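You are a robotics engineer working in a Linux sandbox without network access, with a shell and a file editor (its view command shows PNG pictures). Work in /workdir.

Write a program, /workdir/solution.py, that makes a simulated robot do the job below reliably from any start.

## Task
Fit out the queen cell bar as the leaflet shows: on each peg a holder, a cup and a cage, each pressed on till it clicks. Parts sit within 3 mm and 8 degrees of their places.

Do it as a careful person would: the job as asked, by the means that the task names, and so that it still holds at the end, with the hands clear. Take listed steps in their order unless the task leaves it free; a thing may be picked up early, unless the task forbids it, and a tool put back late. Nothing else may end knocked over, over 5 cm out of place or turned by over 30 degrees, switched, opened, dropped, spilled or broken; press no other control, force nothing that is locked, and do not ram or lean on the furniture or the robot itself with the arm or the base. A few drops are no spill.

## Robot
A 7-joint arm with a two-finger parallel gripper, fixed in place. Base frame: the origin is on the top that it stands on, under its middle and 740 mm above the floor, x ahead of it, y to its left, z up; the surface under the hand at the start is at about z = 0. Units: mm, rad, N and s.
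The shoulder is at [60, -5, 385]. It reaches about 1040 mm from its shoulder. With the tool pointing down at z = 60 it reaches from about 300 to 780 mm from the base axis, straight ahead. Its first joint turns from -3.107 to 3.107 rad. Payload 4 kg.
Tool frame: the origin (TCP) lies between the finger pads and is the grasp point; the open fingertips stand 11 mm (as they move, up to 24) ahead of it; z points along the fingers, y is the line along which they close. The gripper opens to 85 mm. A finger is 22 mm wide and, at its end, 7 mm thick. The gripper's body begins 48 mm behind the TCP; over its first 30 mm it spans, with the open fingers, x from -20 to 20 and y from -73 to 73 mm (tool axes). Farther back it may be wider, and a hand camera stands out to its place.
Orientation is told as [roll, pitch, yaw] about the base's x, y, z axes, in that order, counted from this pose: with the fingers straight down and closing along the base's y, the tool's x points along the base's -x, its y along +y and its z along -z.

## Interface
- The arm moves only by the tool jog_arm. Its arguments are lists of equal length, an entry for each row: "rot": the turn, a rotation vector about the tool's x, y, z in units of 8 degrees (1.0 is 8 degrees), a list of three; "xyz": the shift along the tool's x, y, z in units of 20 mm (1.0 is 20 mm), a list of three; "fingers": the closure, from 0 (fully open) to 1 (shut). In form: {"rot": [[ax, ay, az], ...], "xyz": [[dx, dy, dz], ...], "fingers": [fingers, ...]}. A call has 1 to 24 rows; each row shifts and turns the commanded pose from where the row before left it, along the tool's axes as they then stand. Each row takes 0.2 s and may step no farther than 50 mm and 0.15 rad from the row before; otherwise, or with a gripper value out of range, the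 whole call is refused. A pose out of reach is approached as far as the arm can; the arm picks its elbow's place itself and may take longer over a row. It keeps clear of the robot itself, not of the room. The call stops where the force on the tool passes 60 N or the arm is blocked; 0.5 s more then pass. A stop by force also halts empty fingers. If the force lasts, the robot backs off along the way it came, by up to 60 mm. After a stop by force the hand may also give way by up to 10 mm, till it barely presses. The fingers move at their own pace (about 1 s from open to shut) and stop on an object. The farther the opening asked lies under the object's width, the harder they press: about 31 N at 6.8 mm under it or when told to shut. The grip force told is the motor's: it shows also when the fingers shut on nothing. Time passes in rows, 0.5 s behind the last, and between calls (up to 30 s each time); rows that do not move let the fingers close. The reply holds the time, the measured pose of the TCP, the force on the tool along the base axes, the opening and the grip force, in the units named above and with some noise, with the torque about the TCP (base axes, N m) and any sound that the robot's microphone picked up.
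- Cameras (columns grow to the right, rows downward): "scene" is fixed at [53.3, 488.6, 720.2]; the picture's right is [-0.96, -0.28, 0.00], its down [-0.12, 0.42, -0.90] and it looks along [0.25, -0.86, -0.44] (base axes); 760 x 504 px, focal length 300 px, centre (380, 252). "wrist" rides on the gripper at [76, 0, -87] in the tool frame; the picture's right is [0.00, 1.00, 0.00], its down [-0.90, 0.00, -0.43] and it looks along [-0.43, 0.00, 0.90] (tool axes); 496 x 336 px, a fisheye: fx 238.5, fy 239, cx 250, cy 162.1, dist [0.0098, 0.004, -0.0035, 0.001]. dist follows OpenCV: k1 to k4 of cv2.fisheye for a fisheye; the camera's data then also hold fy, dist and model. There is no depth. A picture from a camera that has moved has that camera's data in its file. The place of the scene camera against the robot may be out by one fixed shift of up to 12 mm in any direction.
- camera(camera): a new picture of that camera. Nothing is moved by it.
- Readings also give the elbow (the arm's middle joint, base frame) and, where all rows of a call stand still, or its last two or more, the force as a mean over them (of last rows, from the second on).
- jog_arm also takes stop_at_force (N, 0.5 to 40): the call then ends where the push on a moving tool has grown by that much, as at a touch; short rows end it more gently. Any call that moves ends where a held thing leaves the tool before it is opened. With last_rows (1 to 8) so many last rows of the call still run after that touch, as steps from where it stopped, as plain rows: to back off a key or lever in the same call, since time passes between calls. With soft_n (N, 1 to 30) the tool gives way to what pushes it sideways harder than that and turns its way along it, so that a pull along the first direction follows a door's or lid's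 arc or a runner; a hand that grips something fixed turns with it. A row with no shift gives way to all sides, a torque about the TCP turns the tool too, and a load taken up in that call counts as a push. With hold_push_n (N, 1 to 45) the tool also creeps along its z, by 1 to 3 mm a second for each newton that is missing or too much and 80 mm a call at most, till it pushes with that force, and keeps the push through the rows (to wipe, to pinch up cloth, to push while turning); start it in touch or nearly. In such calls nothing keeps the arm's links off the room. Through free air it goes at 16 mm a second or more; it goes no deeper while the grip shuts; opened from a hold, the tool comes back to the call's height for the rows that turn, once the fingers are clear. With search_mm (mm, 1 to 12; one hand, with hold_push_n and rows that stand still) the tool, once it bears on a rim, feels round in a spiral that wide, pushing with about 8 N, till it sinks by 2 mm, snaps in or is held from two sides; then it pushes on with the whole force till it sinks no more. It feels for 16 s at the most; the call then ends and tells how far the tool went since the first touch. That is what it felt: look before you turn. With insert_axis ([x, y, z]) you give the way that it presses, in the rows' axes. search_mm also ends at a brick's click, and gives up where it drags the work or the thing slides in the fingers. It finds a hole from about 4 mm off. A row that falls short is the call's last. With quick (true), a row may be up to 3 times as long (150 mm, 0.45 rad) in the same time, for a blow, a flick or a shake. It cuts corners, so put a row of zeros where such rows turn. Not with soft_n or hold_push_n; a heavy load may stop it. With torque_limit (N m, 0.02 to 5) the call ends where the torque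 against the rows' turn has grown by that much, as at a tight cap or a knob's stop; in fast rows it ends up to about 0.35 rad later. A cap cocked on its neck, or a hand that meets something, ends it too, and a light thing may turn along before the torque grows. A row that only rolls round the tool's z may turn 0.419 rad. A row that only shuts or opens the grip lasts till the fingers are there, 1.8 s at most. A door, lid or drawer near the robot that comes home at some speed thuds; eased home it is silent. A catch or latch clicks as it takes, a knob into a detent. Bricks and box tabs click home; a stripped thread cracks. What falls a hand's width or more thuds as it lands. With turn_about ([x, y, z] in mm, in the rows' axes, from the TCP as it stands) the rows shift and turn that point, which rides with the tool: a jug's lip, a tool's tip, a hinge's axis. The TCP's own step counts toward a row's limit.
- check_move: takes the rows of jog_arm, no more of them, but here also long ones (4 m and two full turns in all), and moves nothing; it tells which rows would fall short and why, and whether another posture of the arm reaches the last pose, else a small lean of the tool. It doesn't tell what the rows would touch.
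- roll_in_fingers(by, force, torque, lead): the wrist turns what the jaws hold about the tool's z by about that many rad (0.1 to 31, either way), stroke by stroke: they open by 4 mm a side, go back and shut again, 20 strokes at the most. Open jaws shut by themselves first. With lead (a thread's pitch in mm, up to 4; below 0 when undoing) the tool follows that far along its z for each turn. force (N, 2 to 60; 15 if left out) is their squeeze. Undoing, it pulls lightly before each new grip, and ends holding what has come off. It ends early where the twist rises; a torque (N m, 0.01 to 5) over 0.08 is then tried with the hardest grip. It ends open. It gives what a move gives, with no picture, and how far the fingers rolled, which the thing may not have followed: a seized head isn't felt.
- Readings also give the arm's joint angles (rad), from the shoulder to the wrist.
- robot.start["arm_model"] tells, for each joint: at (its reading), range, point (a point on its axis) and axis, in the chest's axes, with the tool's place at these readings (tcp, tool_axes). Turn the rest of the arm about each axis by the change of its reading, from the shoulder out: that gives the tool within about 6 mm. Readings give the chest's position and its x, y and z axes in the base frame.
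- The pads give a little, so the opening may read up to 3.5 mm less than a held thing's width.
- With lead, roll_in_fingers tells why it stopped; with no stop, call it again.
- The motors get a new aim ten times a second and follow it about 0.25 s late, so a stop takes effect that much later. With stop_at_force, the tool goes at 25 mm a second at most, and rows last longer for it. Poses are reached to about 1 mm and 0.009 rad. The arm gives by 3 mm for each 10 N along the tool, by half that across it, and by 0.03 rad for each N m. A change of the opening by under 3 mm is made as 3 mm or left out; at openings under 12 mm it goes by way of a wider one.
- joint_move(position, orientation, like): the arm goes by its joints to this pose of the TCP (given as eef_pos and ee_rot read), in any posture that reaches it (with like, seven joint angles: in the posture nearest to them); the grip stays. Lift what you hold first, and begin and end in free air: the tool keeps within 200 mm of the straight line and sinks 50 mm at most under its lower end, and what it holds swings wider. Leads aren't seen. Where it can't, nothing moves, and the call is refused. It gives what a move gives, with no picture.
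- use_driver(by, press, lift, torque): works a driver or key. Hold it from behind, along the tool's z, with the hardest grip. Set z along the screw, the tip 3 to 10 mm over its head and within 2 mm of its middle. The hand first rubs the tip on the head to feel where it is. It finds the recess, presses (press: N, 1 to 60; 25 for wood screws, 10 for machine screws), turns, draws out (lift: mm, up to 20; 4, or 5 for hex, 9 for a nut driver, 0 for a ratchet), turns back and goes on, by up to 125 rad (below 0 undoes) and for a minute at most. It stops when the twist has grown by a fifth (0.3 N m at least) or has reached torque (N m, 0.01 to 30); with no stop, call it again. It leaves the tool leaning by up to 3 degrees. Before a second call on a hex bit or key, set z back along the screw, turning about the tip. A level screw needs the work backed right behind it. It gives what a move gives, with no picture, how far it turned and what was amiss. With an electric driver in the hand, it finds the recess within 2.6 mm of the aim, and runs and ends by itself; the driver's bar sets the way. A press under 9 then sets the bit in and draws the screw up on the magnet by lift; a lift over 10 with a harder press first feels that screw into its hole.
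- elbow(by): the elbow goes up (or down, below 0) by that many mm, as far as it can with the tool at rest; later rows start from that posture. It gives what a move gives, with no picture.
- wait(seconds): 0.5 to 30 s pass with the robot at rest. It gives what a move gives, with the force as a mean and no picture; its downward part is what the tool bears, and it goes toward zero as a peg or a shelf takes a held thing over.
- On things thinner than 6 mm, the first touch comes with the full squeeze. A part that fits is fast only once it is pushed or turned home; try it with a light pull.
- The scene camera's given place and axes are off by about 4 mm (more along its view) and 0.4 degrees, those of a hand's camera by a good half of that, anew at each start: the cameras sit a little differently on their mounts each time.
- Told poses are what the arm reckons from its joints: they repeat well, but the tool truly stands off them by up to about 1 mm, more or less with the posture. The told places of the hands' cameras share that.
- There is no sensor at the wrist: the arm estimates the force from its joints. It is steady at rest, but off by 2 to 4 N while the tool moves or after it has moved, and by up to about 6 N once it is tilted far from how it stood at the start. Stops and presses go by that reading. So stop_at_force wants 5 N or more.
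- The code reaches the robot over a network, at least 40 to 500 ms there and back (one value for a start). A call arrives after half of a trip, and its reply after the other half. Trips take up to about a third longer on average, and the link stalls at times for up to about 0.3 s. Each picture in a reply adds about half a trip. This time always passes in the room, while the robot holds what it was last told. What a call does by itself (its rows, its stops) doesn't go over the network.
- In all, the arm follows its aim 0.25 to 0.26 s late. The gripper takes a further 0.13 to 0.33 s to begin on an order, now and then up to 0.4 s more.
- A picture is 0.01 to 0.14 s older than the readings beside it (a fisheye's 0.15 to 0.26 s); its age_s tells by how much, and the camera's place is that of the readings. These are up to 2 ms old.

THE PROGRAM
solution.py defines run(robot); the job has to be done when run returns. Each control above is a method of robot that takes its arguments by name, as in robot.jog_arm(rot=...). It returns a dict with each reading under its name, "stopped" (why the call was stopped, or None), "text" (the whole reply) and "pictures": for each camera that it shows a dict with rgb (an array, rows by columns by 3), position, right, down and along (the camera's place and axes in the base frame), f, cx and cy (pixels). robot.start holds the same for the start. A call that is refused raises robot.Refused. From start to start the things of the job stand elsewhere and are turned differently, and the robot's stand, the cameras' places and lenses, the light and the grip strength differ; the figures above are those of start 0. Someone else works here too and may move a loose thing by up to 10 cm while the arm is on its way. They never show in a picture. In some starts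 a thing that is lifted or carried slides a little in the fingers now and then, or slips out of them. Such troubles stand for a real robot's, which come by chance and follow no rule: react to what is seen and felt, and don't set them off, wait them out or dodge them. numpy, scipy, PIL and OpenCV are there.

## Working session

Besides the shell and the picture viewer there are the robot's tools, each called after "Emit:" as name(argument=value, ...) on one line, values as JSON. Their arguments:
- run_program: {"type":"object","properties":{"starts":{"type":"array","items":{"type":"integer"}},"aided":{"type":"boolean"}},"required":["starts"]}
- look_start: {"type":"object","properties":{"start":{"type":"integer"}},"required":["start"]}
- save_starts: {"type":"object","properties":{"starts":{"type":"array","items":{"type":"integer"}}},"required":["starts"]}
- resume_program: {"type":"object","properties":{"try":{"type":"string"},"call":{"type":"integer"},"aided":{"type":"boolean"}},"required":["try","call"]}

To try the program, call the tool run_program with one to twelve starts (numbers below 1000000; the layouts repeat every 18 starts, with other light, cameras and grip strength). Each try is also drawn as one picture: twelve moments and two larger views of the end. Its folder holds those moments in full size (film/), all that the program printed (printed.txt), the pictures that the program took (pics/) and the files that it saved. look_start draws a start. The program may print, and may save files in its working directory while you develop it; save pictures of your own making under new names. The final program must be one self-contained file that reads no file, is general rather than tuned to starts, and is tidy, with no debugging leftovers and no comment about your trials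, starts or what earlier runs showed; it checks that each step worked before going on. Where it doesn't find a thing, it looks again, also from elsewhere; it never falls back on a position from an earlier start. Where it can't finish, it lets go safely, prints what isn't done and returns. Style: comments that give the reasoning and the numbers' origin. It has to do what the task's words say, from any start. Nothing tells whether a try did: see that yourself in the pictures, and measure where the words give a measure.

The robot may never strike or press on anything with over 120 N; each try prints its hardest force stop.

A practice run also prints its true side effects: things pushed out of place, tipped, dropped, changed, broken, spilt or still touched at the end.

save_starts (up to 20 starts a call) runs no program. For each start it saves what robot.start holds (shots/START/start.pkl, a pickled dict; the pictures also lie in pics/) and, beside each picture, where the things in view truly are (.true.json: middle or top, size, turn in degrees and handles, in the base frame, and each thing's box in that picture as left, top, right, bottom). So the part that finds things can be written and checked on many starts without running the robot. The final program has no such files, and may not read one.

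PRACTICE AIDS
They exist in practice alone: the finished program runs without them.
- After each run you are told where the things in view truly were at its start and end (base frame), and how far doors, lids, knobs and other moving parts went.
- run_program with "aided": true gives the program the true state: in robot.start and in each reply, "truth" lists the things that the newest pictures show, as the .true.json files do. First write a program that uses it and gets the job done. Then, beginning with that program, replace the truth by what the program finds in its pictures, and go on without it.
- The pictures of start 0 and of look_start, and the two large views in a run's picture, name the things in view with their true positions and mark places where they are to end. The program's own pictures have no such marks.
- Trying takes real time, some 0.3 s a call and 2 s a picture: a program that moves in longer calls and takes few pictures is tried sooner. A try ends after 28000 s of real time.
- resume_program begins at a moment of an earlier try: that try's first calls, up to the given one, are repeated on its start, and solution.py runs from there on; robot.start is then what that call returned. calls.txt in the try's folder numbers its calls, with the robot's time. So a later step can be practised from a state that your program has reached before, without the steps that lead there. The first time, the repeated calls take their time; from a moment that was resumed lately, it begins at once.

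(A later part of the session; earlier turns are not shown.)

```bash
cd /workdir && cat src/c_bar.py src/d_parts.py
```

```text
# ----------------------------------------------------------------------------------------------- the bar

def find_bar(view, around, reach, yaws, step):
    """Search for the lath's pattern of brown and white within `reach` of a frame; None if it isn't there."""
    best_score, best = 6.0, None        # the pattern has 8 edges, worth 1 each; other things score up to 5
    plate, gap = round(20 / step), round(PITCH / 2 / step)
    ticks = step * np.arange(-round((reach + 130) / step), round((reach + 130) / step) + 1)
    along, across = np.meshgrid(ticks, ticks[np.abs(ticks) < reach + 15])
    for yaw in yaws:
        frame = Frame(around.x, around.y, around.yaw + yaw)
        rgb = view.seen_at(view.rgb, frame.point(along, across, PLATE_Z - 1)) + 0.05
        red, green, blue = cv2.split(np.log(cv2.blur(rgb, (plate, round(24 / step)))))
        warmth, light = red - green, (green + blue) / 2
        edges = sum(np.tanh((np.roll(light, k, 1) - light) / 0.4) * (np.abs(np.roll(warmth, k, 1) - 0.04) < 0.18)
                    for k in (-gap, gap)) * np.clip(warmth / 0.06, 0, 1)
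        score = sum(np.roll(edges, round(s / step), 1) for s in PEG_OFFSETS) * (np.abs(along) < reach)
        at = np.unravel_index(score.argmax(), score.shape)
        if score[at] > best_score:
            best_score, best = score[at], Frame(*frame.point(along[at], across[at])[:2], frame.yaw)
    return best


def find_nails(view, bar):
    """The nail heads that a close view shows, as (number, pixel). `bar` may be off by 7 mm and 2 degrees."""
    step = 0.25
    along, across = np.meshgrid(np.arange(-104, 104, step), np.arange(-24, 24, step))
    light = np.log(view.seen_at(view.rgb.mean(axis=2), bar.point(along, across, PLATE_Z)) + 0.05)
    # A nail head, 2 mm wide, is brighter than its surroundings in every direction: the weaker of the two
    # curvatures tells it from the plates' edges. It also lies on a dark plate.
    xx, yy, xy = (ndimage.gaussian_filter(light, 0.8 / step, order=o) for o in ((0, 2), (2, 0), (1, 1)))
    spot = np.maximum(-(xx + yy) / 2 - np.hypot((xx - yy) / 2, xy), 0) / step ** 2

    def cells(points):
        return tuple(np.round((points[..., k] - ticks[0, 0]) / step).astype(int)
                     for k, ticks in ((1, across), (0, along)))

    # First the eight together, so that a glint can't pass for one of them.
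    slack = np.sqrt(ndimage.maximum_filter(spot, 5))
    shifts = np.mgrid[-8:8.1:0.5, -8:8.1:0.5].reshape(2, -1).T
    patterns = np.array([NAILS @ turn(yaw * UP)[:2, :2].T * scale + shifts[:, None]
                         for yaw in np.radians(np.arange(-2.4, 2.5, 0.3))
                         for scale in (0.98, 0.99, 1.0, 1.01, 1.02)]).reshape(-1, len(NAILS), 2)
    pattern = patterns[slack[cells(patterns)].sum(axis=1).argmax()]
    nails = []
    for number, (row, column) in enumerate(zip(*cells(pattern))):
        patch = spot[row - 6:row + 7, column - 6:column + 7]
        i, j = np.unravel_index(patch.argmax(), patch.shape)
        if 0 < i < 12 and 0 < j < 12 and patch[i, j] > 0.012:
            s = along[0, column - 6 + j] + step * peak_offset(*patch[i, j - 1:j + 2])
            t = across[row - 6 + i, 0] + step * peak_offset(*patch[i - 1:i + 2, j])
            nails.append((number, view.project(bar.point(s, t, PLATE_Z))))
    return nails


def calibrate(views, bar):
    """Fit the bar's frame and the hand camera's mounting error to the nails, seen with the hand turned
    different ways. Returns both, or None if fewer than three views agree."""
    sightings = [(view, find_nails(view, bar)) for view in views]
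    sightings = [(view, NAILS[[n for n, _ in nails]], np.array([pixel for _, pixel in nails]))
                 for view, nails in sightings if nails]
    spread = np.array([2.5] * 3 + [0.004] * 3)      # how far the hand camera is said to be off

    def misses(x):
        for view, nails, pixels in sightings:
            view.set_mount(x[:6] * spread)
            yield view.project(Frame(*x[6:]).point(*nails.T, PLATE_Z)) - pixels

    fit = least_squares(lambda x: np.concatenate([x[:6], *(m.ravel() / 0.4 for m in misses(x))]),
                        [0] * 6 + [bar.x, bar.y, bar.yaw], loss="soft_l1", x_scale=[1] * 8 + [0.01])
    if sum(np.sum(np.linalg.norm(m, axis=1) < 1.2) >= 3 for m in misses(fit.x)) < 3:
        return None
    return Frame(*fit.x[6:]), fit.x[:6] * spread


def finger_middle(views):
    """Where along the tool's y the gap between the open fingers appears. Its edges are the pads' far edges."""
    y, z = np.meshgrid(np.arange(-48, 48.01, 0.1), np.arange(-15, 5, 0.2))
    gap = views[0].seen_at(np.any([view.table for view in views], axis=0),
                           views[0].from_tool(np.dstack([np.full_like(y, -11), y, z])))
    return float(np.sum(gap * y) / np.sum(gap))


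# --------------------------------------------------------------------------------------------- the parts

class Scan:
    """What a view tells about parts. `likeness` holds an image for each kind: 1 where its colour shows, -1 where
    the table shows, and about 0 on the hand, the bar, the `known` parts and all else that may hide one.

    In the hand's shade colours fade. With `any_colour`, all that is not known counts as the part that is sought.
    """

    def __init__(self, view, bar, known, any_colour=False):
        self.view = view
        warmth, yellowness = view.warmth, view.yellowness
        clear = view.lit & ~grown(view.paint([rim for part in known for rim in part.rims()]), 3)
        # Warmth and yellowness as measured: cages 0.2 and 0.4 to 0.7, holders 0.06 and 0.17, cups 0.3 and 0.27.
        yellow = closed(clear & (yellowness > 0.3) & (warmth > 0.02) & (warmth < 0.75 * yellowness))
        clear &= yellow | ~grown(view.paint(finger_bodies(view) + bar_bodies(bar, *CLAMPS)), 1)
        dull = clear & ~view.table & ~grown(yellow, 2)
        bar_mask = view.paint(bar_bodies(bar, BOARD, LATH))
        on_bar, off_bar = dull & bar_mask, dull & ~grown(bar_mask, 1)
        cream = off_bar & (warmth < 0.14) & (yellowness > 0.06)
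        brown = off_bar & (warmth > 0.12) & (warmth > 0.7 * yellowness)
        # On the bar the colours lie closer together, so they count from the board's: a holder is 0.2 less red
        # (the lath 0.1), and a cup is 0.17 richer or more.
        if on_bar.any():
            redder, richer = (v - np.percentile(v[on_bar], 75) for v in (warmth - yellowness, warmth + yellowness))
            cream |= on_bar & (redder < -0.155) & (warmth > -0.02)
            brown |= on_bar & (richer > 0.1) & ~cream
        self.stuff = closed(off_bar | yellow)
        self.masks = {HOLDER: closed(cream), CUP: closed(brown), CAGE: yellow}
        cover = self.cover()
        self.likeness = {}
        for kind, mask in self.masks.items():
            match = np.where(bar_mask & ~mask, -0.1, grown(mask | self.stuff & any_colour, 2))
            self.likeness[kind] = np.float32(clear * (cover * match + cover - 1))

    def cover(self):
        """The share of each pixel that is not table. Red beyond the table's ratio to green is nil on the table
        in light and in shade, and blur mixes it evenly, so that edges are found to a fraction of a pixel."""
        view = self.view
        red, green, _ = cv2.split(cv2.GaussianBlur(view.rgb, (0, 0), 0.6))
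        excess = red - green * np.exp(np.median(view.warmth[view.table]) if view.table.any() else 0)
        share = np.clip(excess / np.maximum(ndimage.maximum_filter(excess, 5), 0.2), 0, 1)
        return np.where(grown(view.table, 2), share * grown(~view.table, 2), 1)

    def blobs(self, kind):
        """The middles of the patches that have about a kind's colour and size, and bare ground round them."""
        _, labels, stats, middles = cv2.connectedComponentsWithStats(self.masks[kind].astype(np.uint8))
        distance = np.linalg.norm(self.view.on_level(middles, kind.height / 2) - self.view.position, axis=1)
        size = stats[:, cv2.CC_STAT_AREA] * (distance / self.view.focal[0]) ** 2 / (2 * kind.radius * kind.height)
        patches = ((i, grown(labels == i, 3)) for i in np.flatnonzero((size > 0.25) & (size < 2.5)))
        return middles[[i for i, patch in patches if np.median(self.likeness[kind][grown(patch, 2) & ~patch]) < 0]]

    def overlap(self, part, shifts):
        """For each shift of a part: the pixels of its colour that its silhouette covers, less the bare ones."""
        view, zoom = self.view, 3
        rims = [view.project(rim) for rim in part.rims()]
        corner, size = np.vstack(rims).min(axis=0), np.ptp(np.vstack(rims), axis=0)
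        stencil = filled_hulls([zoom * (rim - corner) for rim in rims], (zoom * size[::-1] + 2).astype(int))
        moves = zoom * (view.project(part.middle + shifts) - view.project(part.middle))
        margin = int(np.abs(moves).max()) + 1
        window = cv2.warpAffine(self.likeness[part.kind], np.column_stack([zoom * np.eye(2), margin - zoom * corner]),
                                np.add(stencil.shape[::-1], 2 * margin))
        return sample(cv2.matchTemplate(window, stencil, cv2.TM_CCORR), moves + margin) / zoom ** 2

    def covers(self, point):
        return self.view.seen_at(self.view.lit, point) > 0.5

    def shows(self, part):
        """About 1 if the part is seen whole, with bare ground round it; 0 if it is hidden; -1 if it is not there."""
        if not self.covers(part.middle):
            return 0.0
        inside = self.view.paint(part.rims())
        likeness = self.likeness[part.kind]
        filled, bare = np.mean(likeness[inside] > 0), np.mean(likeness[inside] < -0.7)
        framed = np.mean(likeness[grown(inside, 3) & ~grown(inside, 1)] < 0)
        return filled ** 2 * framed - bare


def best_fit(scans, guesses, reach, step, lifts=0):
    """Of these guesses at a part, each shifted over the table by up to `reach`, the one that fits best."""
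    ticks = step * np.arange(-round(reach / step), round(reach / step) + 1)
    shifts = grid(ticks, ticks, lifts)
    scans = [scan for scan in scans if scan.covers(guesses[0].middle)]
    # A slight pull toward no shift decides where the pictures don't.
    scores = np.array([sum(scan.overlap(guess, shifts) for scan in scans) - 0.02 * np.sum(shifts ** 2, axis=1)
                       for guess in guesses])
    i, j = np.unravel_index(scores.argmax(), scores.shape)
    return replace(guesses[i], middle=guesses[i].middle + shifts[j])


def collar_contrast(view, cage):
    """How much brighter a cage is 12 mm from its foot than at 4 and 20 mm. The open end has a plain collar,
    16 mm long, so that this is positive there. At the closed end the darker mesh begins after 7 mm."""
    facing = unit(np.cross(np.cross(cage.axis, view.position - cage.middle), cage.axis))
    t = np.linspace(-0.6, 0.6, 9)[:, None, None]
    arc = CAGE.radius * (np.cos(t) * facing + np.sin(t) * np.cross(cage.axis, facing))
    end, band, mesh = (view.seen_at(view.rgb[..., 0], cage.at(np.linspace([h - 2], [h + 2], 5)) + arc).mean()
                       for h in (4, 12, 20))
    return np.clip((2 * band - end - mesh) / (band + 0.1), -0.2, 0.2)


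def resting_part(scans, bar, kind, spot):
    """The part of a kind that rests near a spot: upright, upside down or lying, on the table or on the bar."""
    along, across, _ = bar.local(spot)
    by_bar = max(abs(along) - BOARD[1], abs(across) - BOARD[2]) < kind.height / 2 - kind.radius + 3
    spot = spot * (1, 1, 0)
    guesses = [Part(kind, spot + kind.height / 2 * UP, axis) for axis in (UP, -UP)]
    guesses += [Part(kind, spot + kind.lying_z * UP, unit(level + kind.lying_slope * UP))
                for level in heading(np.radians(np.arange(0, 360, 20)))]
    part = best_fit(scans, guesses, 9 + kind.height / 6, 1, np.arange(0, PLATE_Z + 5, 5) if by_bar else 0)
    if part.lying:
        axes = [turn(yaw * UP) @ part.axis for yaw in np.linspace(-0.2, 0.2, 11)]
        part = best_fit(scans, [replace(part, axis=axis) for axis in axes], 3, 0.5)
        if by_bar and kind is CAGE:     # it is long enough to lie with one end up on the bar
            axes = [unit(part.axis + slope * UP) for slope in np.linspace(-0.6, 0.6, 17)]
            part = best_fit(scans, [replace(part, axis=axis) for axis in axes], 3, 0.5, np.arange(-3, 4))
    flipped = replace(part, axis=-part.axis)
    if kind is CAGE:        # its silhouette is much the same both ways round
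        return max(part, flipped, key=lambda cage: sum(collar_contrast(scan.view, cage) for scan in scans))
    return part


def find_parts(scans, bar):
    """All the loose parts that these scans agree on, the surest first."""
    found = []
    for kind in KINDS:
        # Each blob gives a ray. Its part is on that ray, at the height of one that stands or of one that lies.
        blobs = [scan.blobs(kind) for scan in scans]
        spots = np.vstack([scan.view.on_level(pixels, z) for scan, pixels in zip(scans, blobs)
                           for z in (kind.height / 2, kind.lying_z, kind.lying_z + BOARD_Z, kind.lying_z + PLATE_Z)])
        votes = sum(scan.view.seen_at(cv2.GaussianBlur(scan.likeness[kind], (0, 0), kind.radius / 6), spots)
                    for scan in scans)
        tried = []
        for spot in spots[np.argsort(-votes)[:np.sum(votes > 1)]]:
            if all(np.linalg.norm(spot - other) > kind.radius + 2 for other in tried):
                part = resting_part(scans, bar, kind, spot)
                tried += [spot, part.middle]
                found.append((sum(scan.shows(part) for scan in scans), part))
    parts = []
    for score, part in sorted(found, key=lambda f: -f[0]):
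        # One view is worth 1 at most, and from one side the tin's label can pass for a holder.
        if score > 1.2 and all(part.gap_to(other) > -6 for other in parts):
            parts.append(part)
    return parts


def has_slid(held, before, after):
    """Whether a part sits otherwise in the fingers than when they shut. It can slide only along the picture's
    columns, so that is where its fine pattern, which the light changes least, is sought again."""
    rows, columns = np.nonzero(~grown(~before.paint(map(before.from_tool, held.rims())), 2))
    old, new = (cv2.GaussianBlur(np.log(view.rgb), (0, 0), 0.8) - cv2.GaussianBlur(np.log(view.rgb), (0, 0), 2.5)
                for view in (before, after))
    shifts = np.arange(-14, 15)         # a pixel is 0.6 mm at the fingertips
    match = np.array([np.corrcoef(old[rows, columns].ravel(), np.roll(new, shift, 0)[rows, columns].ravel())[0, 1]
                      for shift in shifts])
    return match.max() > match[np.abs(shifts) <= 1].max() + 0.03
```

```bash
cd /workdir && cat src/e_room.py src/f_hand.py src/g_grasp.py src/h_arm.py
```

```text
# --------------------------------------------------------------------------------------------- the table

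class TableMap:
    """The table from above: where it is bare, and points on all that stands there besides the parts."""
    CELL = 4.0

    def __init__(self, scans, bar, parts):
        self.corner = np.array([-100.0, -700.0])
        rows, columns = np.mgrid[:350, :300]
        self.cells = np.dstack([columns, rows, 0 * rows]) * self.CELL + (*self.corner, 0)
        bodies = [rim for part in parts for rim in part.rims()]
        bare = other = paper = 0
        for scan in scans:
            view = scan.view
            stuff = scan.stuff & ~grown(view.paint(bodies), 5)
            white = stuff & (view.rgb[..., 0] > 2) & (view.warmth < 0.12) & (view.yellowness < 0.12)
            seen = view.seen_at(np.dstack([view.table, stuff, white]), self.cells) > 0.5
            bare, other, paper = bare + seen[..., 0], other + seen[..., 1], paper + seen[..., 2]
        self.bare = bare > 0
        self.leaflet = self.find_leaflet(~self.bare & (paper > 0), bar)
        # What is neither table nor known is taken to be as high as the candy tin. Its rim is enough.
        clutter = ndimage.binary_opening(~self.bare & (other > 0), np.ones((3, 3))) & grown(self.bare, 2)
        clutter = self.cells[clutter]
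        self.obstacles = [grid(*(np.arange(low, high + 1, 10) for low, high in ROBOT_PLATE))]
        if self.leaflet:
            along, across, _ = self.leaflet.local(clutter)
            clutter = clutter[(np.abs(along) > LEAFLET_LENGTH / 2 + 12) | (across > 12)]
            along, up, _ = grid(np.linspace(-0.5, 0.5, 43) * LEAFLET_LENGTH, np.arange(0, 301, 10), 0).T
            self.obstacles.append(self.leaflet.point(along, -up * np.sin(LEAFLET_LEAN), up * np.cos(LEAFLET_LEAN)))
        self.obstacles += [clutter + z * UP for z in (20, 40, 60)]
        for middle, length, width, height in (BOARD, LATH, *CLAMPS):
            box = grid(middle + np.linspace(-length, length, length // 3), np.linspace(-width, width, width // 3),
                       np.arange(height, 5, -16))
            self.obstacles.append(bar.point(*box.T))
        self.obstacles = np.vstack(self.obstacles)

    def find_leaflet(self, paper, bar):
        """The leaflet's foot: an edge of its length with paper behind it, and table before and beside it."""
        along, across = np.meshgrid(*[np.arange(-640, 640, self.CELL)] * 2)
        length = round(LEAFLET_LENGTH / self.CELL)
        best_score, best = 2.2, None        # three cues, worth 1 each
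        for yaw in np.radians(np.arange(0, 360, 2)):
            frame = Frame(bar.x, bar.y, yaw)
            cells = (frame.point(along, across)[..., :2] - self.corner) / self.CELL
            bare, white = cv2.split(sample(np.dstack([self.bare, paper]), cells))
            ends = sum(np.roll(cv2.blur(bare, (5, 3)), k * (length // 2 + 3), 1) for k in (-1, 1)) / 2
            score = np.roll(cv2.blur(bare, (length, 3)), -2, 0) + np.roll(cv2.blur(white, (length, 3)) + ends, 2, 0)
            at = np.unravel_index(score.argmax(), score.shape)
            if score[at] > best_score:
                best_score, best = score[at], Frame(*frame.point(along[at], across[at])[:2], yaw)
        return best

    def block(self, spot):
        self.bare &= np.linalg.norm((self.cells - spot)[..., :2], axis=-1) > 60

    def free_spots(self, bar, parts):
        """Spots with bare table round them, the roomiest and nearest first. They keep to the bar's surroundings
        and to this side of the leaflet, since a wall stands behind the table."""
        room = ndimage.distance_transform_edt(self.bare) * self.CELL
        for part in parts:
            room = np.minimum(room, np.linalg.norm((self.cells - part.middle)[..., :2], axis=-1) - part.kind.height / 2)
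        spots, room = self.cells[::6, ::6].reshape(-1, 3), room[::6, ::6].ravel()
        distance = np.linalg.norm(spots - bar.point(0), axis=1)
        fit = (room > 35) & (distance < 330) & (self.leaflet.local(spots)[1] > 60 if self.leaflet else distance < 220)
        return spots[fit][np.argsort((0.15 * distance - np.minimum(room, 70))[fit])]


# ---------------------------------------------------------------------------------------------- the hand

def fingertip(opening):
    """How far the fingertips stand ahead of the TCP; they swing forward as they shut."""
    return float(np.interp(opening, (26, 43, 65, 85), (24, 22.5, 18, 11)))


def hand_boxes(opening):
    """The hand as boxes in the tool frame: x from, x to, |y| from, |y| to, front z. All are open at the back."""
    half, tip = opening / 2, fingertip(opening)
    return np.array([(-11, 11, half, half + 8, tip),            # pads
                     (-11, 11, half, half + 15, tip - 22),      # fingers
                     (-20, 20, half, half + 33, tip - 38),      # their links
                     (-20, 20, 0, 73, -48),                     # knuckles
                     (-47, 47, 0, 47, -70),                     # body and wrist
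                     (47, 113, 0, 30, -70),                     # camera
                     (47, 88, 0, 50, -140)])                    # the wrist's housing


def finger_bodies(view):
    """What the hand camera sees of the hand, as convex bodies in the base frame."""
    return [view.from_tool(grid((x0, x1), (side * y0, side * y1), (front, max(front - 45, -80))))
            for x0, x1, y0, y1, front in hand_boxes(view.opening)[:4] for side in (-1, 1)]


def bar_bodies(bar, *boxes):
    """Boxes of the bar as convex bodies, short enough to keep straight edges in a fisheye picture."""
    bodies = []
    for middle, length, width, height in boxes:
        cuts = np.linspace(middle - length, middle + length, 2 + length // 15)
        bodies += [bar.point(*grid(ends, (-width, width), (0, height)).T) for ends in zip(cuts, cuts[1:])]
    return bodies


@dataclass(frozen=True, eq=False)
class Pose:
    """A pose of the TCP. `yaw` is where the camera's side of the hand faces; `lean` swings the fingers that way."""
    position: np.ndarray
    yaw: float
    lean: float = 0.0

    @property
    def axes(self):
        return turn(self.yaw * UP) @ turn((0, -self.lean, 0)) @ np.diag([1, -1, -1])

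    def shifted(self, shift):
        return Pose(self.position + shift, self.yaw, self.lean)

    def at_height(self, z):
        return self.shifted((z - self.position[2]) * UP)

    def line_to(self, goal, step):
        """Even steps to the goal, none longer than `step` or turning by more than a row may."""
        shift, yaw, lean = goal.position - self.position, goal.yaw - self.yaw, goal.lean - self.lean
        count = int(max(np.linalg.norm(shift) / step, np.hypot(yaw, lean) / 0.14)) + 1
        return [Pose(self.position + f * shift, self.yaw + f * yaw, self.lean + f * lean)
                for f in np.arange(1, count + 1) / count]


def azimuth(point):
    return float(np.arctan2(point[1] - SHOULDER[1], point[0] - SHOULDER[0]))


def reachable(pose):
    """Whether the elbow and the wrist take this pose well short of their limits."""
    fingers = pose.axes[:, 2]
    wrist = pose.position - WRIST_TO_TCP * fingers
    span = np.linalg.norm(wrist - SHOULDER)
    if not 265 < span < 712:
        return False
    slope = np.arcsin((wrist[2] - SHOULDER[2]) / span) - np.arccos(
        (span ** 2 + FOREARM ** 2 - UPPER_ARM ** 2) / (2 * span * FOREARM))
    return fingers @ (np.cos(slope) * heading(azimuth(wrist)) + np.sin(slope) * UP) > np.cos(1.9)


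def within_reach(pose):
    """The pose, shifted toward or away from the robot as far as is needed to reach it."""
    shifts = sorted(range(-300, 301, 10), key=abs)
    return next(filter(reachable, (pose.shifted(s * heading(azimuth(pose.position))) for s in shifts)), pose)


def clearance(pose, boxes, obstacles):
    """How far the hand's boxes stay from these points; 0 where one is inside."""
    x, y, z = ((obstacles - pose.position) @ pose.axes).T[:, :, None]
    x0, x1, _, y1, front = boxes.T
    outside = np.maximum([np.maximum(x0 - x, x - x1), np.abs(y) - y1, z - front], 0)
    return float(np.sqrt(np.sum(outside ** 2, axis=0).min(initial=1e4)))


def hang(pose, boxes):
    """How far the lowest corner of these boxes hangs under the TCP."""
    x0, x1, _, _, front = boxes.T
    return float(np.max(front * np.cos(pose.lean) - np.array([x0, x1]) * np.sin(pose.lean)))


@dataclass
class Grasp:
    """A way to take a part. `tip` is the change of lean that turns it toward upright before it is put down,
    and `aside` shifts the pads along their width, away from something that it lies against."""
    part: Part
    yaw: float
    lean: float
    tip: float = 0.0
    aside: float = 0.0

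    @property
    def direct(self):
        """Whether the part can go straight to the bar in this grip."""
        return self.part.ready and self.lean == 0

    @property
    def endwise(self):
        return abs(heading(self.yaw + np.pi / 2) @ self.part.axis) > 0.7

    @property
    def width(self):
        return self.part.kind.height if self.endwise else self.part.kind.grip_width

    @property
    def opening(self):
        """6 mm of room on each side: thrice the error of a part's place."""
        return max(self.width, 2 * self.part.kind.radius) + 12

    @property
    def pose(self):
        part, kind = self.part, self.part.kind
        # A leaning pad's corner dips under the fingertip's middle. It has to clear the table, both now and
        # when the part is stood up, and a holder's flange too.
        dip = PAD_WIDTH / 2 * abs(np.sin(self.lean))
        upright_dip = PAD_WIDTH / 2 * np.sin(sum(QUARTER_TURN)) if part.lying else dip
        point = part.at(kind.height / 2 if self.endwise else
                        max(kind.grip_z, upright_dip + (5.5 if kind is HOLDER else 1.5)))
        if part.axis[2] < 0.9:
            bottom = np.vstack(part.rims())[:, 2].min()
            wanted = point[2] - 5 if part.lying else bottom + kind.height - 27
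            point[2] = max(wanted, (bottom if bottom > 4 else 0) + dip + 1.2)
        pose = Pose(point + self.aside * heading(self.yaw), self.yaw, self.lean)
        return pose.shifted(-fingertip(self.width) * pose.axes[:, 2])


def possible_grasps(part):
    """Grasps of a part, each with a cost that counts the wrist's turn and the handling that is left to do."""
    outward = azimuth(part.middle)
    leans = np.radians([0, 10, -10, 20, -20, 30, -30, 40, -40])
    if part.lying:
        yaws = nearest_turn(np.arctan2(part.axis[1], part.axis[0]) + np.radians([0, 90, 180, 270]), outward)
        grasps = [Grasp(part, yaws[0], *QUARTER_TURN)]
    else:
        yaws = outward + np.radians(np.arange(-150, 151, 10))
        grasps = [Grasp(part, yaw, *QUARTER_TURN, aside=2.0) for yaw in yaws if part.axis[2] < 0]
    grasps += [Grasp(part, yaw, lean) for yaw in yaws for lean in leans]
    grasps += [Grasp(part, yaw, 0.0, aside=aside) for yaw in yaws for aside in (-8.0, 8.0) if not part.ready]
    for grasp in grasps:
        if abs(grasp.yaw - outward) < 2.7:      # the last joint turns by 3.1 each way from outward
            handling = 5 * (grasp.lean != 0) + 20 * (not part.ready and not grasp.tip) + 8 * grasp.endwise
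            yield handling + 0.6 * (grasp.yaw - outward) ** 2 + 3 * abs(grasp.lean) + abs(grasp.aside), grasp


def best_grasp(part, obstacles):
    """The cheapest grasp within reach and its cost, which rises steeply as the hand comes near to things."""
    obstacles = obstacles[np.linalg.norm((obstacles - part.middle)[:, :2], axis=1) < 320]
    best_cost, best = np.inf, None
    for cost, grasp in sorted(possible_grasps(part), key=lambda g: g[0]):
        pose, boxes = grasp.pose, hand_boxes(grasp.opening)
        if cost < best_cost and reachable(pose) and reachable(pose.shifted(100 * UP)):
            room = clearance(pose, boxes, obstacles[obstacles[:, 2] > pose.position[2] - hang(pose, boxes)])
            cost += 40 / np.clip(room, 0.1, 15) - 40 / 15
            if room > 1 and cost < best_cost:
                best_cost, best = cost, grasp
    return best_cost, best


# ----------------------------------------------------------------------------------------------- the arm

class Trouble(Exception):
    """A step did not work out."""


class Arm:
    """Moves by rows. `aim` is the pose that the rows so far have led to, `pose` the one that is measured."""
    HOME_AXES = np.diag([-1.0, 1.0, -1.0])      # the tool's axes where ee_rot reads 0

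    def __init__(self, robot):
        self.robot = robot
        self.reading = robot.start
        self.opening = 85.0
        self.snaps = 0
        self.aim = Pose(np.zeros(3), 0.0)
        self.aim = self.pose

    @property
    def axes(self):
        return Rotation.from_euler("xyz", self.reading["ee_rot"]).as_matrix() @ self.HOME_AXES

    @property
    def pose(self):
        axes = self.axes
        yaw = np.arctan2(axes[0, 1], -axes[1, 1])
        return Pose(np.array(self.reading["eef_pos"], float), nearest_turn(yaw, self.aim.yaw),
                    np.arctan2(axes[2, 0], -axes[2, 2]))

    @property
    def height(self):
        return self.reading["eef_pos"][2]

    @property
    def gap(self):
        return self.reading["opening"]

    @property
    def push(self):
        """The force with which the tool is held up."""
        return self.reading["wrist_force"][2]

    def note(self, reading):
        self.reading = reading
        # A part snaps as it goes home and pops if it is pulled out again.
        heard = str(reading.get("heard"))
        self.snaps += heard.count("snap") - heard.count("pop")

    def try_move(self, *goals, step=40.0, rest=0, **options):
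        """Go through these poses in straight lines, then stand still for `rest` rows. False if it is cut short."""
        poses = [self.aim]
        for goal in goals:
            poses += poses[-1].line_to(goal, step)
        poses += poses[-1:] * rest
        for first in range(0, len(poses) - 1, 24):
            leg = poses[first:first + 25]
            rows = list(zip(leg, leg[1:]))
            self.note(self.robot.jog_arm(
                xyz=[((b.position - a.position) @ a.axes / 20).tolist() for a, b in rows],
                rot=[(Rotation.from_matrix(a.axes.T @ b.axes).as_rotvec(degrees=True) / 8).tolist() for a, b in rows],
                fingers=[1 - self.opening / 85] * len(rows), **options))
            self.aim = leg[-1]
            if self.reading["stopped"] or "out of reach" in self.reading["text"]:
                # After a touch on the way down, the robot's own aim stays on that line; else it is where the tool is.
                touched = "row's line" in self.reading["text"]
                self.aim = self.aim.at_height(self.height) if touched else self.pose
                return False
        return True

    def move(self, *goals, **options):
        if not self.try_move(*goals, **options):
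            raise Trouble(f"a move was cut short ({self.reading['stopped'] or 'out of reach'})")

    def lower(self, z, step=1.0):
        """Go straight down to this height or till the tool touches. 6 N is just over the force reading's drift."""
        self.try_move(self.aim.at_height(z), step=step, stop_at_force=6)

    def swing_to(self, pose):
        """Go by the joints, into the posture with the elbow up and the wrist in the middle of its range."""
        like = [azimuth(pose.position), 0.4, 0.0, 1.5, 0.0, 1.2, 0.0]
        orientation = Rotation.from_matrix(pose.axes @ self.HOME_AXES).as_euler("xyz")
        self.note(self.robot.joint_move(position=pose.position.tolist(), orientation=orientation.tolist(), like=like))
        self.aim = pose
        self.aim = self.pose

    def settle(self):
        """Take out what the measured pose differs from the aim by more than the joints' play of 0.6 mm."""
        for _ in range(4):
            shift = (self.aim.position - self.pose.position) @ self.aim.axes
            twist = Rotation.from_matrix(self.axes.T @ self.aim.axes).as_rotvec(degrees=True)
            if np.abs(shift).max() < 0.8 and np.abs(twist).max() < 0.5:
                return
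            self.note(self.robot.jog_arm(xyz=[(0.6 * shift / 20).tolist(), [0, 0, 0]],
                                         rot=[(0.6 * twist / 8).tolist(), [0, 0, 0]],
                                         fingers=[1 - self.opening / 85] * 2))

    def set_fingers(self, opening):
        self.opening = float(opening)
        self.try_move(rest=3)
```

```bash
cd /workdir && cat src/j_job.py; cat dev_tail.py
```

```text
# ----------------------------------------------------------------------------------------------- the job

# Places to look from: along and across the bar, height, quarter turns from the bar's direction, lean.
# The high ones show all the table round the bar twice or more; the low ones show the nails from three sides.
OVER_BAR = (-20, 0, 300, 0, 0)
FIRST_ROUND = ((-170, 0, 240, 0, 0), (-130, 50, 260, -1, 0), (-30, 10, 120, -1, 0), (130, 50, 260, -1, 0),
               (220, 0, 260, 0, 0.4), (20, 0, 120, 0, 0), (-60, 0, 120, 0, 0), (30, -10, 120, 1, 0),
               (130, -50, 260, 1, 0), (-130, -50, 260, 1, 0))
HIGH_ROUND = (OVER_BAR, *(viewpoint for viewpoint in FIRST_ROUND if viewpoint[2] > 200))
WIDE_ROUND = ((-170, 170, 160, 1, 0), (0, 190, 160, 1, 0.3), (160, 160, 160, 0.5, 0.3), (0, -10, 130, 1, 0),
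              (200, -60, 160, -0.5, 0.3), (70, -60, 160, -1, 0), (0, 10, 130, -1, 0), (-110, -60, 160, -1, 0))


class Job:
    def __init__(self, robot):
        self.robot = robot
        self.arm = Arm(robot)
        camera = View(robot.start["pictures"]["wrist"])
        self.tool = ((self.arm.pose.position - camera.position) @ camera.axes, camera.axes.T @ self.arm.axes)
        self.mount = np.zeros(6)
        self.bar = self.table = None
        self.loose, self.fitted = [], []
        self.held = None        # the part in the hand, in the tool frame
        self.grasp = None       # how it was taken
        self.grip_view = None   # and how it looked then

    # ---- looking

    def look(self):
        return HandView(self.robot.camera(camera="wrist")["pictures"]["wrist"], self.mount, self.tool, self.arm.gap)

    def viewpoint(self, along, across, z, quarters, lean):
        return Pose(self.bar.point(along, across, z), self.bar.yaw + quarters * np.pi / 2, lean)

    def look_from(self, poses):
        views = []
        for pose in map(within_reach, poses):
            if self.table:
                self.travel(pose, opening=85)
            else:
                self.arm.move(pose, rest=3)
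            views.append(self.look())
        return views

    def locate_bar(self):
        """Find the bar roughly in the scene picture or else from above, then to a millimetre with the hand camera."""
        arm, high = self.arm, 390.0     # well over the leaflet
        anywhere = (Frame(450, 130, 0), 450, np.radians(np.arange(-90, 90, 4)), 3.0)
        arm.move(arm.aim.at_height(high))
        bar = find_bar(View(self.robot.camera(camera="scene")["pictures"]["scene"]), *anywhere)
        above = (bar or anywhere[0]).point(0, 0, high)
        arm.move(Pose(above, arm.aim.yaw + azimuth(above) - azimuth(arm.aim.position)))
        arm.swing_to(Pose(above, azimuth(above)))
        self.bar = bar or find_bar(self.look(), *anywhere)
        for viewpoint in (OVER_BAR, (-40, 0, 220, 0, 0)) if self.bar else ():
            view, = self.look_from([self.viewpoint(*viewpoint)])
            bar = find_bar(view, self.bar, 50, np.radians(np.arange(-8, 8.1, 1)), 1.0)
            if bar:
                self.bar = bar
                return view
        raise Trouble("the bar is not in sight")

    def first_survey(self):
        views = [self.locate_bar()]
        for shift in (0, 20):
            views += self.look_from(self.viewpoint(*point).shifted(shift * np.ones(3)) for point in FIRST_ROUND)
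            calibration = calibrate([view for view in views if view.position[2] < 250], self.bar)
            if calibration:
                break
        else:
            raise Trouble("the nails on the bar can't be made out")
        bar, self.mount = calibration
        # The arm's own errors leave up to 1 mm across the fingers, which the fingers themselves show.
        views[0].set_mount(self.mount)
        across = finger_middle(views)
        self.mount[0] -= across
        self.bar = Frame(*bar.point(0, across)[:2], bar.yaw)
        for view in views:
            view.set_mount(self.mount)
        self.survey(views)

    def survey(self, views):
        """Map the table and the loose parts from these views, and from more if a part is missing."""
        self.map_table(views)
        if any(map(self.missing, KINDS)):
            self.map_table(views + self.look_from(self.viewpoint(*point) for point in WIDE_ROUND))

    def map_table(self, views):
        scans = [Scan(view, self.bar, self.fitted) for view in views]
        before, self.loose = self.loose, []
        for part in find_parts(scans, self.bar):
            if self.missing(part.kind):
                # At first the parts stand as they were laid out. One that turns up later may have tumbled.
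                part.sure = self.table is None and part.ready
                same = (old for old in before if old.kind is part.kind and np.linalg.norm(old.middle - part.middle) < 5)
                self.loose.append(next(same, part))
        self.table = TableMap(scans, self.bar, self.loose)

    def missing(self, kind):
        return len(PEG_OFFSETS) - sum(part.kind is kind for part in self.loose + self.fitted)

    def others(self, part):
        return [other for other in self.loose + self.fitted if other is not part]

    def examine(self, part):
        """Look closely from three sides how a part rests."""
        yaws = azimuth(part.middle) + np.array([-1.9, 0, 1.9])
        views = self.look_from(Pose(part.middle + 50 * heading(yaw), yaw).at_height(100) for yaw in yaws)
        self.loose.remove(part)
        scans = [Scan(view, self.bar, self.loose + self.fitted) for view in views]
        part = resting_part(scans, self.bar, part.kind, part.middle)
        if sum(scan.shows(part) for scan in scans) < 0.2:
            raise Trouble(f"the {part.kind.name} is not where it seemed to be")
        self.loose.append(replace(part, sure=True))

    def check_unmoved(self, view, parts):
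        """A part that someone has moved could be anywhere, also in the hand's way."""
        scan = Scan(view, self.bar, self.fitted)
        for part in parts:
            if scan.shows(part) < -0.7:
                self.loose.remove(part)
                raise Trouble(f"a {part.kind.name} is not where it was")

    # ---- moving

    def obstacles(self, but=None):
        return np.vstack([self.table.obstacles] + [rim for part in self.others(but) for rim in part.rims()])

    def travel(self, goal, opening=None):
        """Go up and across to above the goal, high enough for a cage anywhere and for all that is on the way."""
        arm, start, obstacles = self.arm, self.arm.aim, self.obstacles()
        opening = opening or arm.opening
        boxes = np.vstack([hand_boxes(arm.gap), hand_boxes(opening)])
        if self.held:
            x, y, z = np.vstack(self.held.rims()).T
            boxes = np.vstack([boxes, (x.min(), x.max(), 0, y.max(), z.max())])
        z = max(goal.position[2], CAGE.height + 12 + max(hang(start, boxes), hang(goal, boxes)))
        while z < 400 and any(clearance(pose.at_height(z), boxes, obstacles) < 11 for pose in start.line_to(goal, 10)):
            z += 10
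        raised = start.at_height(max(z, start.position[2]))
        if opening != arm.opening and start.position[2] < z - 15:       # the fingers may still be among things
            arm.move(raised)
        arm.opening = opening
        arm.move(raised, goal.at_height(z), step=25 if self.held else 40, rest=3)

    # ---- taking and putting down

    def choose(self, kind):
        """The best grasp of a part of this kind or, if all are hemmed in, of a part that is in their way."""
        wanted = [part for part in self.loose if part.kind is kind]
        in_the_way = [part for part in self.loose if any(part.gap_to(other) < 50 for other in wanted)]
        for parts in (wanted, in_the_way):
            options = [best_grasp(part, self.obstacles(but=part)) for part in parts]
            _, grasp = min(options, key=lambda option: option[0], default=(0, None))
            if grasp:
                return grasp
        raise Trouble(f"no {kind.name} is in sight and within reach")

    def take(self, grasp):
        arm, part, name = self.arm, grasp.part, grasp.part.kind.name
        self.travel(grasp.pose, grasp.opening)
        view = self.look()
        self.check_unmoved(view, [other for other in self.loose if other is not part])
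        self.loose.remove(part)
        scan = Scan(view, self.bar, self.others(part), any_colour=True)
        grasp.part = best_fit([scan], [best_fit([scan], [part], 10, 1)], 2, 0.25)
        if scan.shows(grasp.part) < -0.2 or np.linalg.norm(grasp.part.middle - part.middle) > 9:
            raise Trouble(f"the {name} is not where it was")
        part, pose = grasp.part, grasp.pose
        arm.move(pose.at_height(arm.aim.position[2]))
        arm.lower(pose.position[2], step=5)
        if arm.height > pose.position[2] + 3:
            raise Trouble(f"the fingers met something on the way to the {name}")
        arm.settle()
        # Down here the hand's shade blurs the part's edges, so this look only tells whether it is still there.
        if Scan(self.look(), self.bar, self.others(part), any_colour=True).shows(part) < -0.2:
            raise Trouble(f"the {name} is not between the fingers")
        arm.set_fingers(0)
        # An upright part's width reads the same within 0.8 mm. A fallen one only has to be got hold of.
        if abs(arm.gap - grasp.width) > 1.5 if part.ready else arm.gap < 5:
            arm.set_fingers(grasp.opening)
            raise Trouble(f"the fingers did not get the {name} as they should")
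        self.held = Part(part.kind, (part.middle - arm.pose.position) @ arm.axes * (1, 0, 1), part.axis @ arm.axes,
                         sure=part.ready)
        self.grasp, self.grip_view = grasp, self.look()

    def places(self):
        """Poses in which the held part can be put down, each with the part as it will then rest."""
        held, grasp, obstacles = self.held, self.grasp, self.obstacles()
        boxes = hand_boxes(grasp.opening)
        # Leaning far to one side would swing the elbow down toward the table.
        turns = np.radians([0, 30, -30] if grasp.tip else [0, 60, -60, 110, -110, 150, -150])
        for spot in self.table.free_spots(self.bar, self.loose):
            for yaw in azimuth(spot) + turns:
                pose = Pose(spot, yaw, grasp.lean + grasp.tip)
                drop = -(np.vstack(held.rims()) @ pose.axes[2]).min()
                part = Part(held.kind, spot + (drop + pose.axes[2] @ held.middle) * UP, pose.axes @ held.axis)
                pose = pose.shifted(-pose.axes @ held.middle).at_height(max(drop, hang(pose, boxes)))
                if reachable(pose) and reachable(pose.shifted(120 * UP)) and clearance(pose, boxes, obstacles) > 20:
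                    yield pose, part if part.lying else replace(part, axis=np.sign(part.axis[2]) * UP, sure=held.sure)

    def put_down(self):
        """Put the held part on a free spot from which it can be taken in a better way."""
        arm, obstacles = self.arm, self.obstacles()
        options = [(best_grasp(part, obstacles)[0] + 0.05 * rank, pose, part)
                   for rank, (pose, part) in enumerate(islice(self.places(), 80))]
        _, pose, part = min(options, key=lambda option: option[0], default=(0, self.grasp.pose, self.grasp.part))
        self.travel(pose)
        self.check_unmoved(self.look(), self.loose)
        arm.lower(pose.position[2] + 8, step=5)
        arm.lower(pose.position[2] - 4)
        if arm.height > pose.position[2] + 15:
            self.table.block(part.middle)
            raise Trouble(f"something is in the way where the {part.kind.name} was to be put down")
        arm.set_fingers(self.grasp.opening)
        self.held = None
        self.loose.append(part)

    # ---- fitting

    def press(self, free, lowest, snaps):
        """Push on in steps of 5 N till the part snaps. `free` is the force that was read in free air."""
        arm = self.arm
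        aim, touch = arm.aim, arm.pose.position
        for _ in range(12):
            # Push fits take 24 N at most. After the snap, 15 N make sure that the part is right down.
            if arm.push - free > (15 if arm.snaps > snaps else 28) or arm.height < lowest:
                break
            # Under load the arm also gives way sideways; steering against that keeps the push straight.
            arm.move(arm.aim.shifted(-5 / STIFFNESS * UP + (touch - arm.pose.position) * (0.7, 0.7, 0)), step=1)
        # A slight push is kept till the fingers are open, as a few newtons of pull would undo the snap.
        arm.move(aim.at_height(arm.height - 3 / STIFFNESS), step=3)

    def press_on(self, seat):
        """Carry the held part to its seat and press it on. True if it snapped home."""
        arm, kind, snaps = self.arm, seat.kind, self.arm.snaps
        home = Pose(seat.middle, self.bar.yaw)
        home = home.shifted(-home.axes @ self.held.middle)
        rim = home.position[2] + kind.stroke
        self.travel(home)
        arm.move(home.at_height(rim + 12), step=20, rest=2)
        arm.settle()
        if arm.gap < 5 or has_slid(self.held, self.grip_view, self.look()):
            raise Trouble(f"the {kind.name} has slid in the fingers")
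        free = arm.push
        arm.lower(home.position[2] - 2)
        if rim - 1 < arm.height < rim + 3:
            arm.try_move(rest=2, hold_push_n=10, search_mm=3)
        if arm.height > rim - 1.5:
            raise Trouble(f"the {kind.name} does not go on")
        self.press(free, home.position[2] - 1.5, snaps)
        arm.set_fingers(self.grasp.opening + 4)
        self.held = None
        arm.move(self.over(seat), step=20)
        return arm.snaps > snaps

    def over(self, seat):
        """The pose in which the fingertips just clear a part that stands on the rim of this seat."""
        return Pose(seat.at(seat.kind.height + seat.kind.stroke + 8 + fingertip(0)), self.bar.yaw)

    def thumb(self, seat):
        """Feel with the shut fingertips for a part that sits loosely on this seat, and press it. True if it snapped."""
        arm, snaps = self.arm, self.arm.snaps
        top = seat.at(seat.kind.height)[2] + fingertip(0)
        self.travel(self.over(seat))
        arm.set_fingers(0)
        arm.settle()
        free = arm.push
        arm.lower(top - 4)
        proud = arm.height - top
        if -2.5 < proud < seat.kind.stroke - 1.5:
            self.press(free, top - 2.5, snaps)
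        arm.move(self.over(seat), step=10)
        if arm.snaps == snaps and proud > -2.5:         # it sits crooked, and has to come off again
            self.loose.append(replace(seat, middle=seat.middle + proud * UP, sure=True))
        return arm.snaps > snaps

    def advance(self, seat):
        """Take one step toward filling a seat. True when its part is home."""
        for part in self.loose:
            if part.kind is seat.kind and not part.sure:
                self.examine(part)
                return False
        # A part that is nowhere on the table may have slipped from the fingers right on to its seat.
        if self.missing(seat.kind) and self.thumb(seat):
            return True
        self.take(self.choose(seat.kind))
        if self.grasp.direct and self.held.kind is seat.kind:
            return self.press_on(seat)
        self.put_down()
        return False

    def free_hand(self):
        """Put down what is still held, trying other spots if need be. The fingers never open in mid-air."""
        for _ in range(3):
            if self.held is None or self.arm.gap < 5:
                self.held = None
                return
            self.held.sure = False
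            try:
                return self.put_down()
            except Trouble as trouble:
                print(trouble)
        raise Trouble(f"the {self.held.kind.name} in the hand can't be put down")

    def fill(self, seat):
        troubles = 0
        for _ in range(24):     # one that has landed upside down takes about ten steps
            try:
                if self.advance(seat):
                    self.fitted.append(seat)
                    return
            except Trouble as trouble:
                troubles += 1
                if troubles > 6:
                    raise
                print(f"{trouble}; looking again")
                self.free_hand()
                self.survey(self.look_from(self.viewpoint(*point) for point in HIGH_ROUND))
        raise Trouble(f"no {seat.kind.name} would go on")

    def fit_out(self):
        self.first_survey()
        # The pegs are filled away from the robot, so that the camera never stands over a fitted cage.
        for kind in KINDS:
            for peg in PEG_OFFSETS:
                self.fill(Part(kind, self.bar.point(peg, 0, PLATE_Z + kind.seat_z + kind.height / 2), UP))

    def withdraw(self):
        """End with the hand empty and clear, and with a last check by ear and by eye."""
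        if self.table:
            self.free_hand()
            view, = self.look_from([self.viewpoint(0, 60, 200, -1, 0)])
            scan = Scan(view, self.bar, [])
            if self.arm.snaps < len(self.fitted) or any(scan.shows(p) < 0.1 for p in self.fitted if p.kind is CAGE):
                raise Trouble("a part that was fitted seems to have come loose")


def run(robot):
    job = Job(robot)
    for step in (job.fit_out, job.withdraw):
        try:
            step()
        except (Trouble, robot.Refused) as trouble:
            print(f"Not done: {trouble}")
    for kind in KINDS:
        print(f"{sum(part.kind is kind for part in job.fitted)} of {len(PEG_OFFSETS)} {kind.name}s are on")


# ======================= DEV ONLY
import pickle as _pickle, traceback as _tb, builtins as _b, sys as _sys
np.set_printoptions(precision=1, suppress=True, linewidth=220)
def log(*a):
    with open('log.txt', 'a') as f: _b.print(*a, file=f)
class Spy:
    def __init__(s, r): s.r = r; s.start = r.start; s.Refused = r.Refused; s.n = 0; s.k = 0; s.last = r.start; s.truth = r.start.get('truth') or []
    def __getattr__(s, name):
        def call(**kw):
            s.n += 1
            who = '>'.join(f.name for f in _tb.extract_stack()[-10:-1] if f.name not in ('jog', 'try_move', 'run', '<module>', 'main', '_run0', '_run_code', '_run_module_as_main', 'move', 'fit_out', 'fill', 'advance', 'w', 'lower'))
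            try: r = getattr(s.r, name)(**kw)
            except s.Refused as e: log(s.n, name, 'REFUSED', e); raise
            if r.get('truth'): s.truth = r['truth']
            if name == 'camera':
                p = dict(r['pictures'][kw['camera']]); l = s.last
                p['tcp'] = (np.array(l['eef_pos']), Rotation.from_euler('xyz', l['ee_rot']).as_matrix() @ np.diag([-1., 1, -1])); p['opening'] = l['opening']; p['truth'] = r.get('truth'); p['who'] = who; p['call'] = s.n
                with open('pics.seq', 'ab') as f: _pickle.dump(p, f)
                near = [(t['name'], t['centre'], t['tilt'], t['foot_top_z']) for t in r.get('truth') or [] if np.hypot(*(np.array(t['centre']) - l['eef_pos'])[:2]) < 28]
                log(s.n, who, 'PIC', s.k, near); s.k += 1
            elif 'eef_pos' in r:
                s.last = r
                skip = ('time', 'eef_pos', 'ee_rot', 'wrist_force', 'torque', 'opening', 'finger_force', 'joint angles', 'elbow:', 'joints allow', 'chest', 'mean force')
                log(s.n, who, len(kw.get('xyz', ())), f"t{r['time']:.0f}", r['eef_pos'], r['ee_rot'], 'F', r['wrist_force'], 'o', r['opening'], r['finger_force'], 'q', np.array(r['joint angles']), ' | '.join(l for l in r['text'].split('\n') if not l.startswith(skip)))
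            else: log(s.n, name, r['text'].replace('\n', ' | '))
            return r
        return call
Part.__repr__ = lambda p: f"{p.kind.name}{p.middle}{(p.axis*10).round(1)}{'S' if p.sure else ''}"
Grasp.__repr__ = lambda g: f"G({g.part} {np.degrees([g.yaw, g.lean, g.tip])} {g.aside} {'E' if g.endwise else ''})"
def _wrap(cls, name, before=None, after=None):
    f = getattr(cls, name)
    def w(s, *a, **k):
        if before: before(s, *a)
        r = f(s, *a, **k)
        if after: after(s, r, *a)
        return r
    setattr(cls, name, w)
def _cal(s, r, *a):
    log('MAP', s.table.leaflet, s.loose)
    _pickle.dump(((s.bar.x, s.bar.y, s.bar.yaw), s.mount, s.tool), open('cal.pkl', 'wb'))
_wrap(Job, 'map_table', after=_cal)
_wrap(Job, 'examine', lambda s, p: log('EXAMINE', p), lambda s, r, p: log('EXAMINED', s.loose[-1]))
_wrap(Job, 'take', lambda s, g: log('TAKE', g), lambda s, r, g: log('HELD', g.part, s.held))
_wrap(Job, 'put_down', after=lambda s, r: log('PUT', s.loose[-1]))
def _seat(s, seat): s._seat = seat
def _off(s):
    m = s.arm.pose.position + s.arm.axes @ s.held.middle if s.held else s.arm.pose.position - (24 + s._seat.kind.height / 2) * UP
    return (m - s._seat.middle) @ turn(s.bar.yaw * UP)
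_wrap(Job, 'press_on', _seat); _wrap(Job, 'thumb', _seat, lambda s, r, seat: log('THUMB', r))
_wrap(Job, 'press', lambda s, *a: log('TOUCH', s._seat.kind.name, _off(s)), lambda s, r, f, l, n: log('PRESSED', s._seat.kind.name, s.arm.snaps - n, _off(s)))
def print(*a): log('SAY', *a); _b.print(*a)
_run0 = globals().get('run')
def run(robot):
    global SPY
    SPY = Spy(robot)
    try: globals().get('experiment', _run0)(SPY)
    except Exception: log(_tb.format_exc()); raise
```

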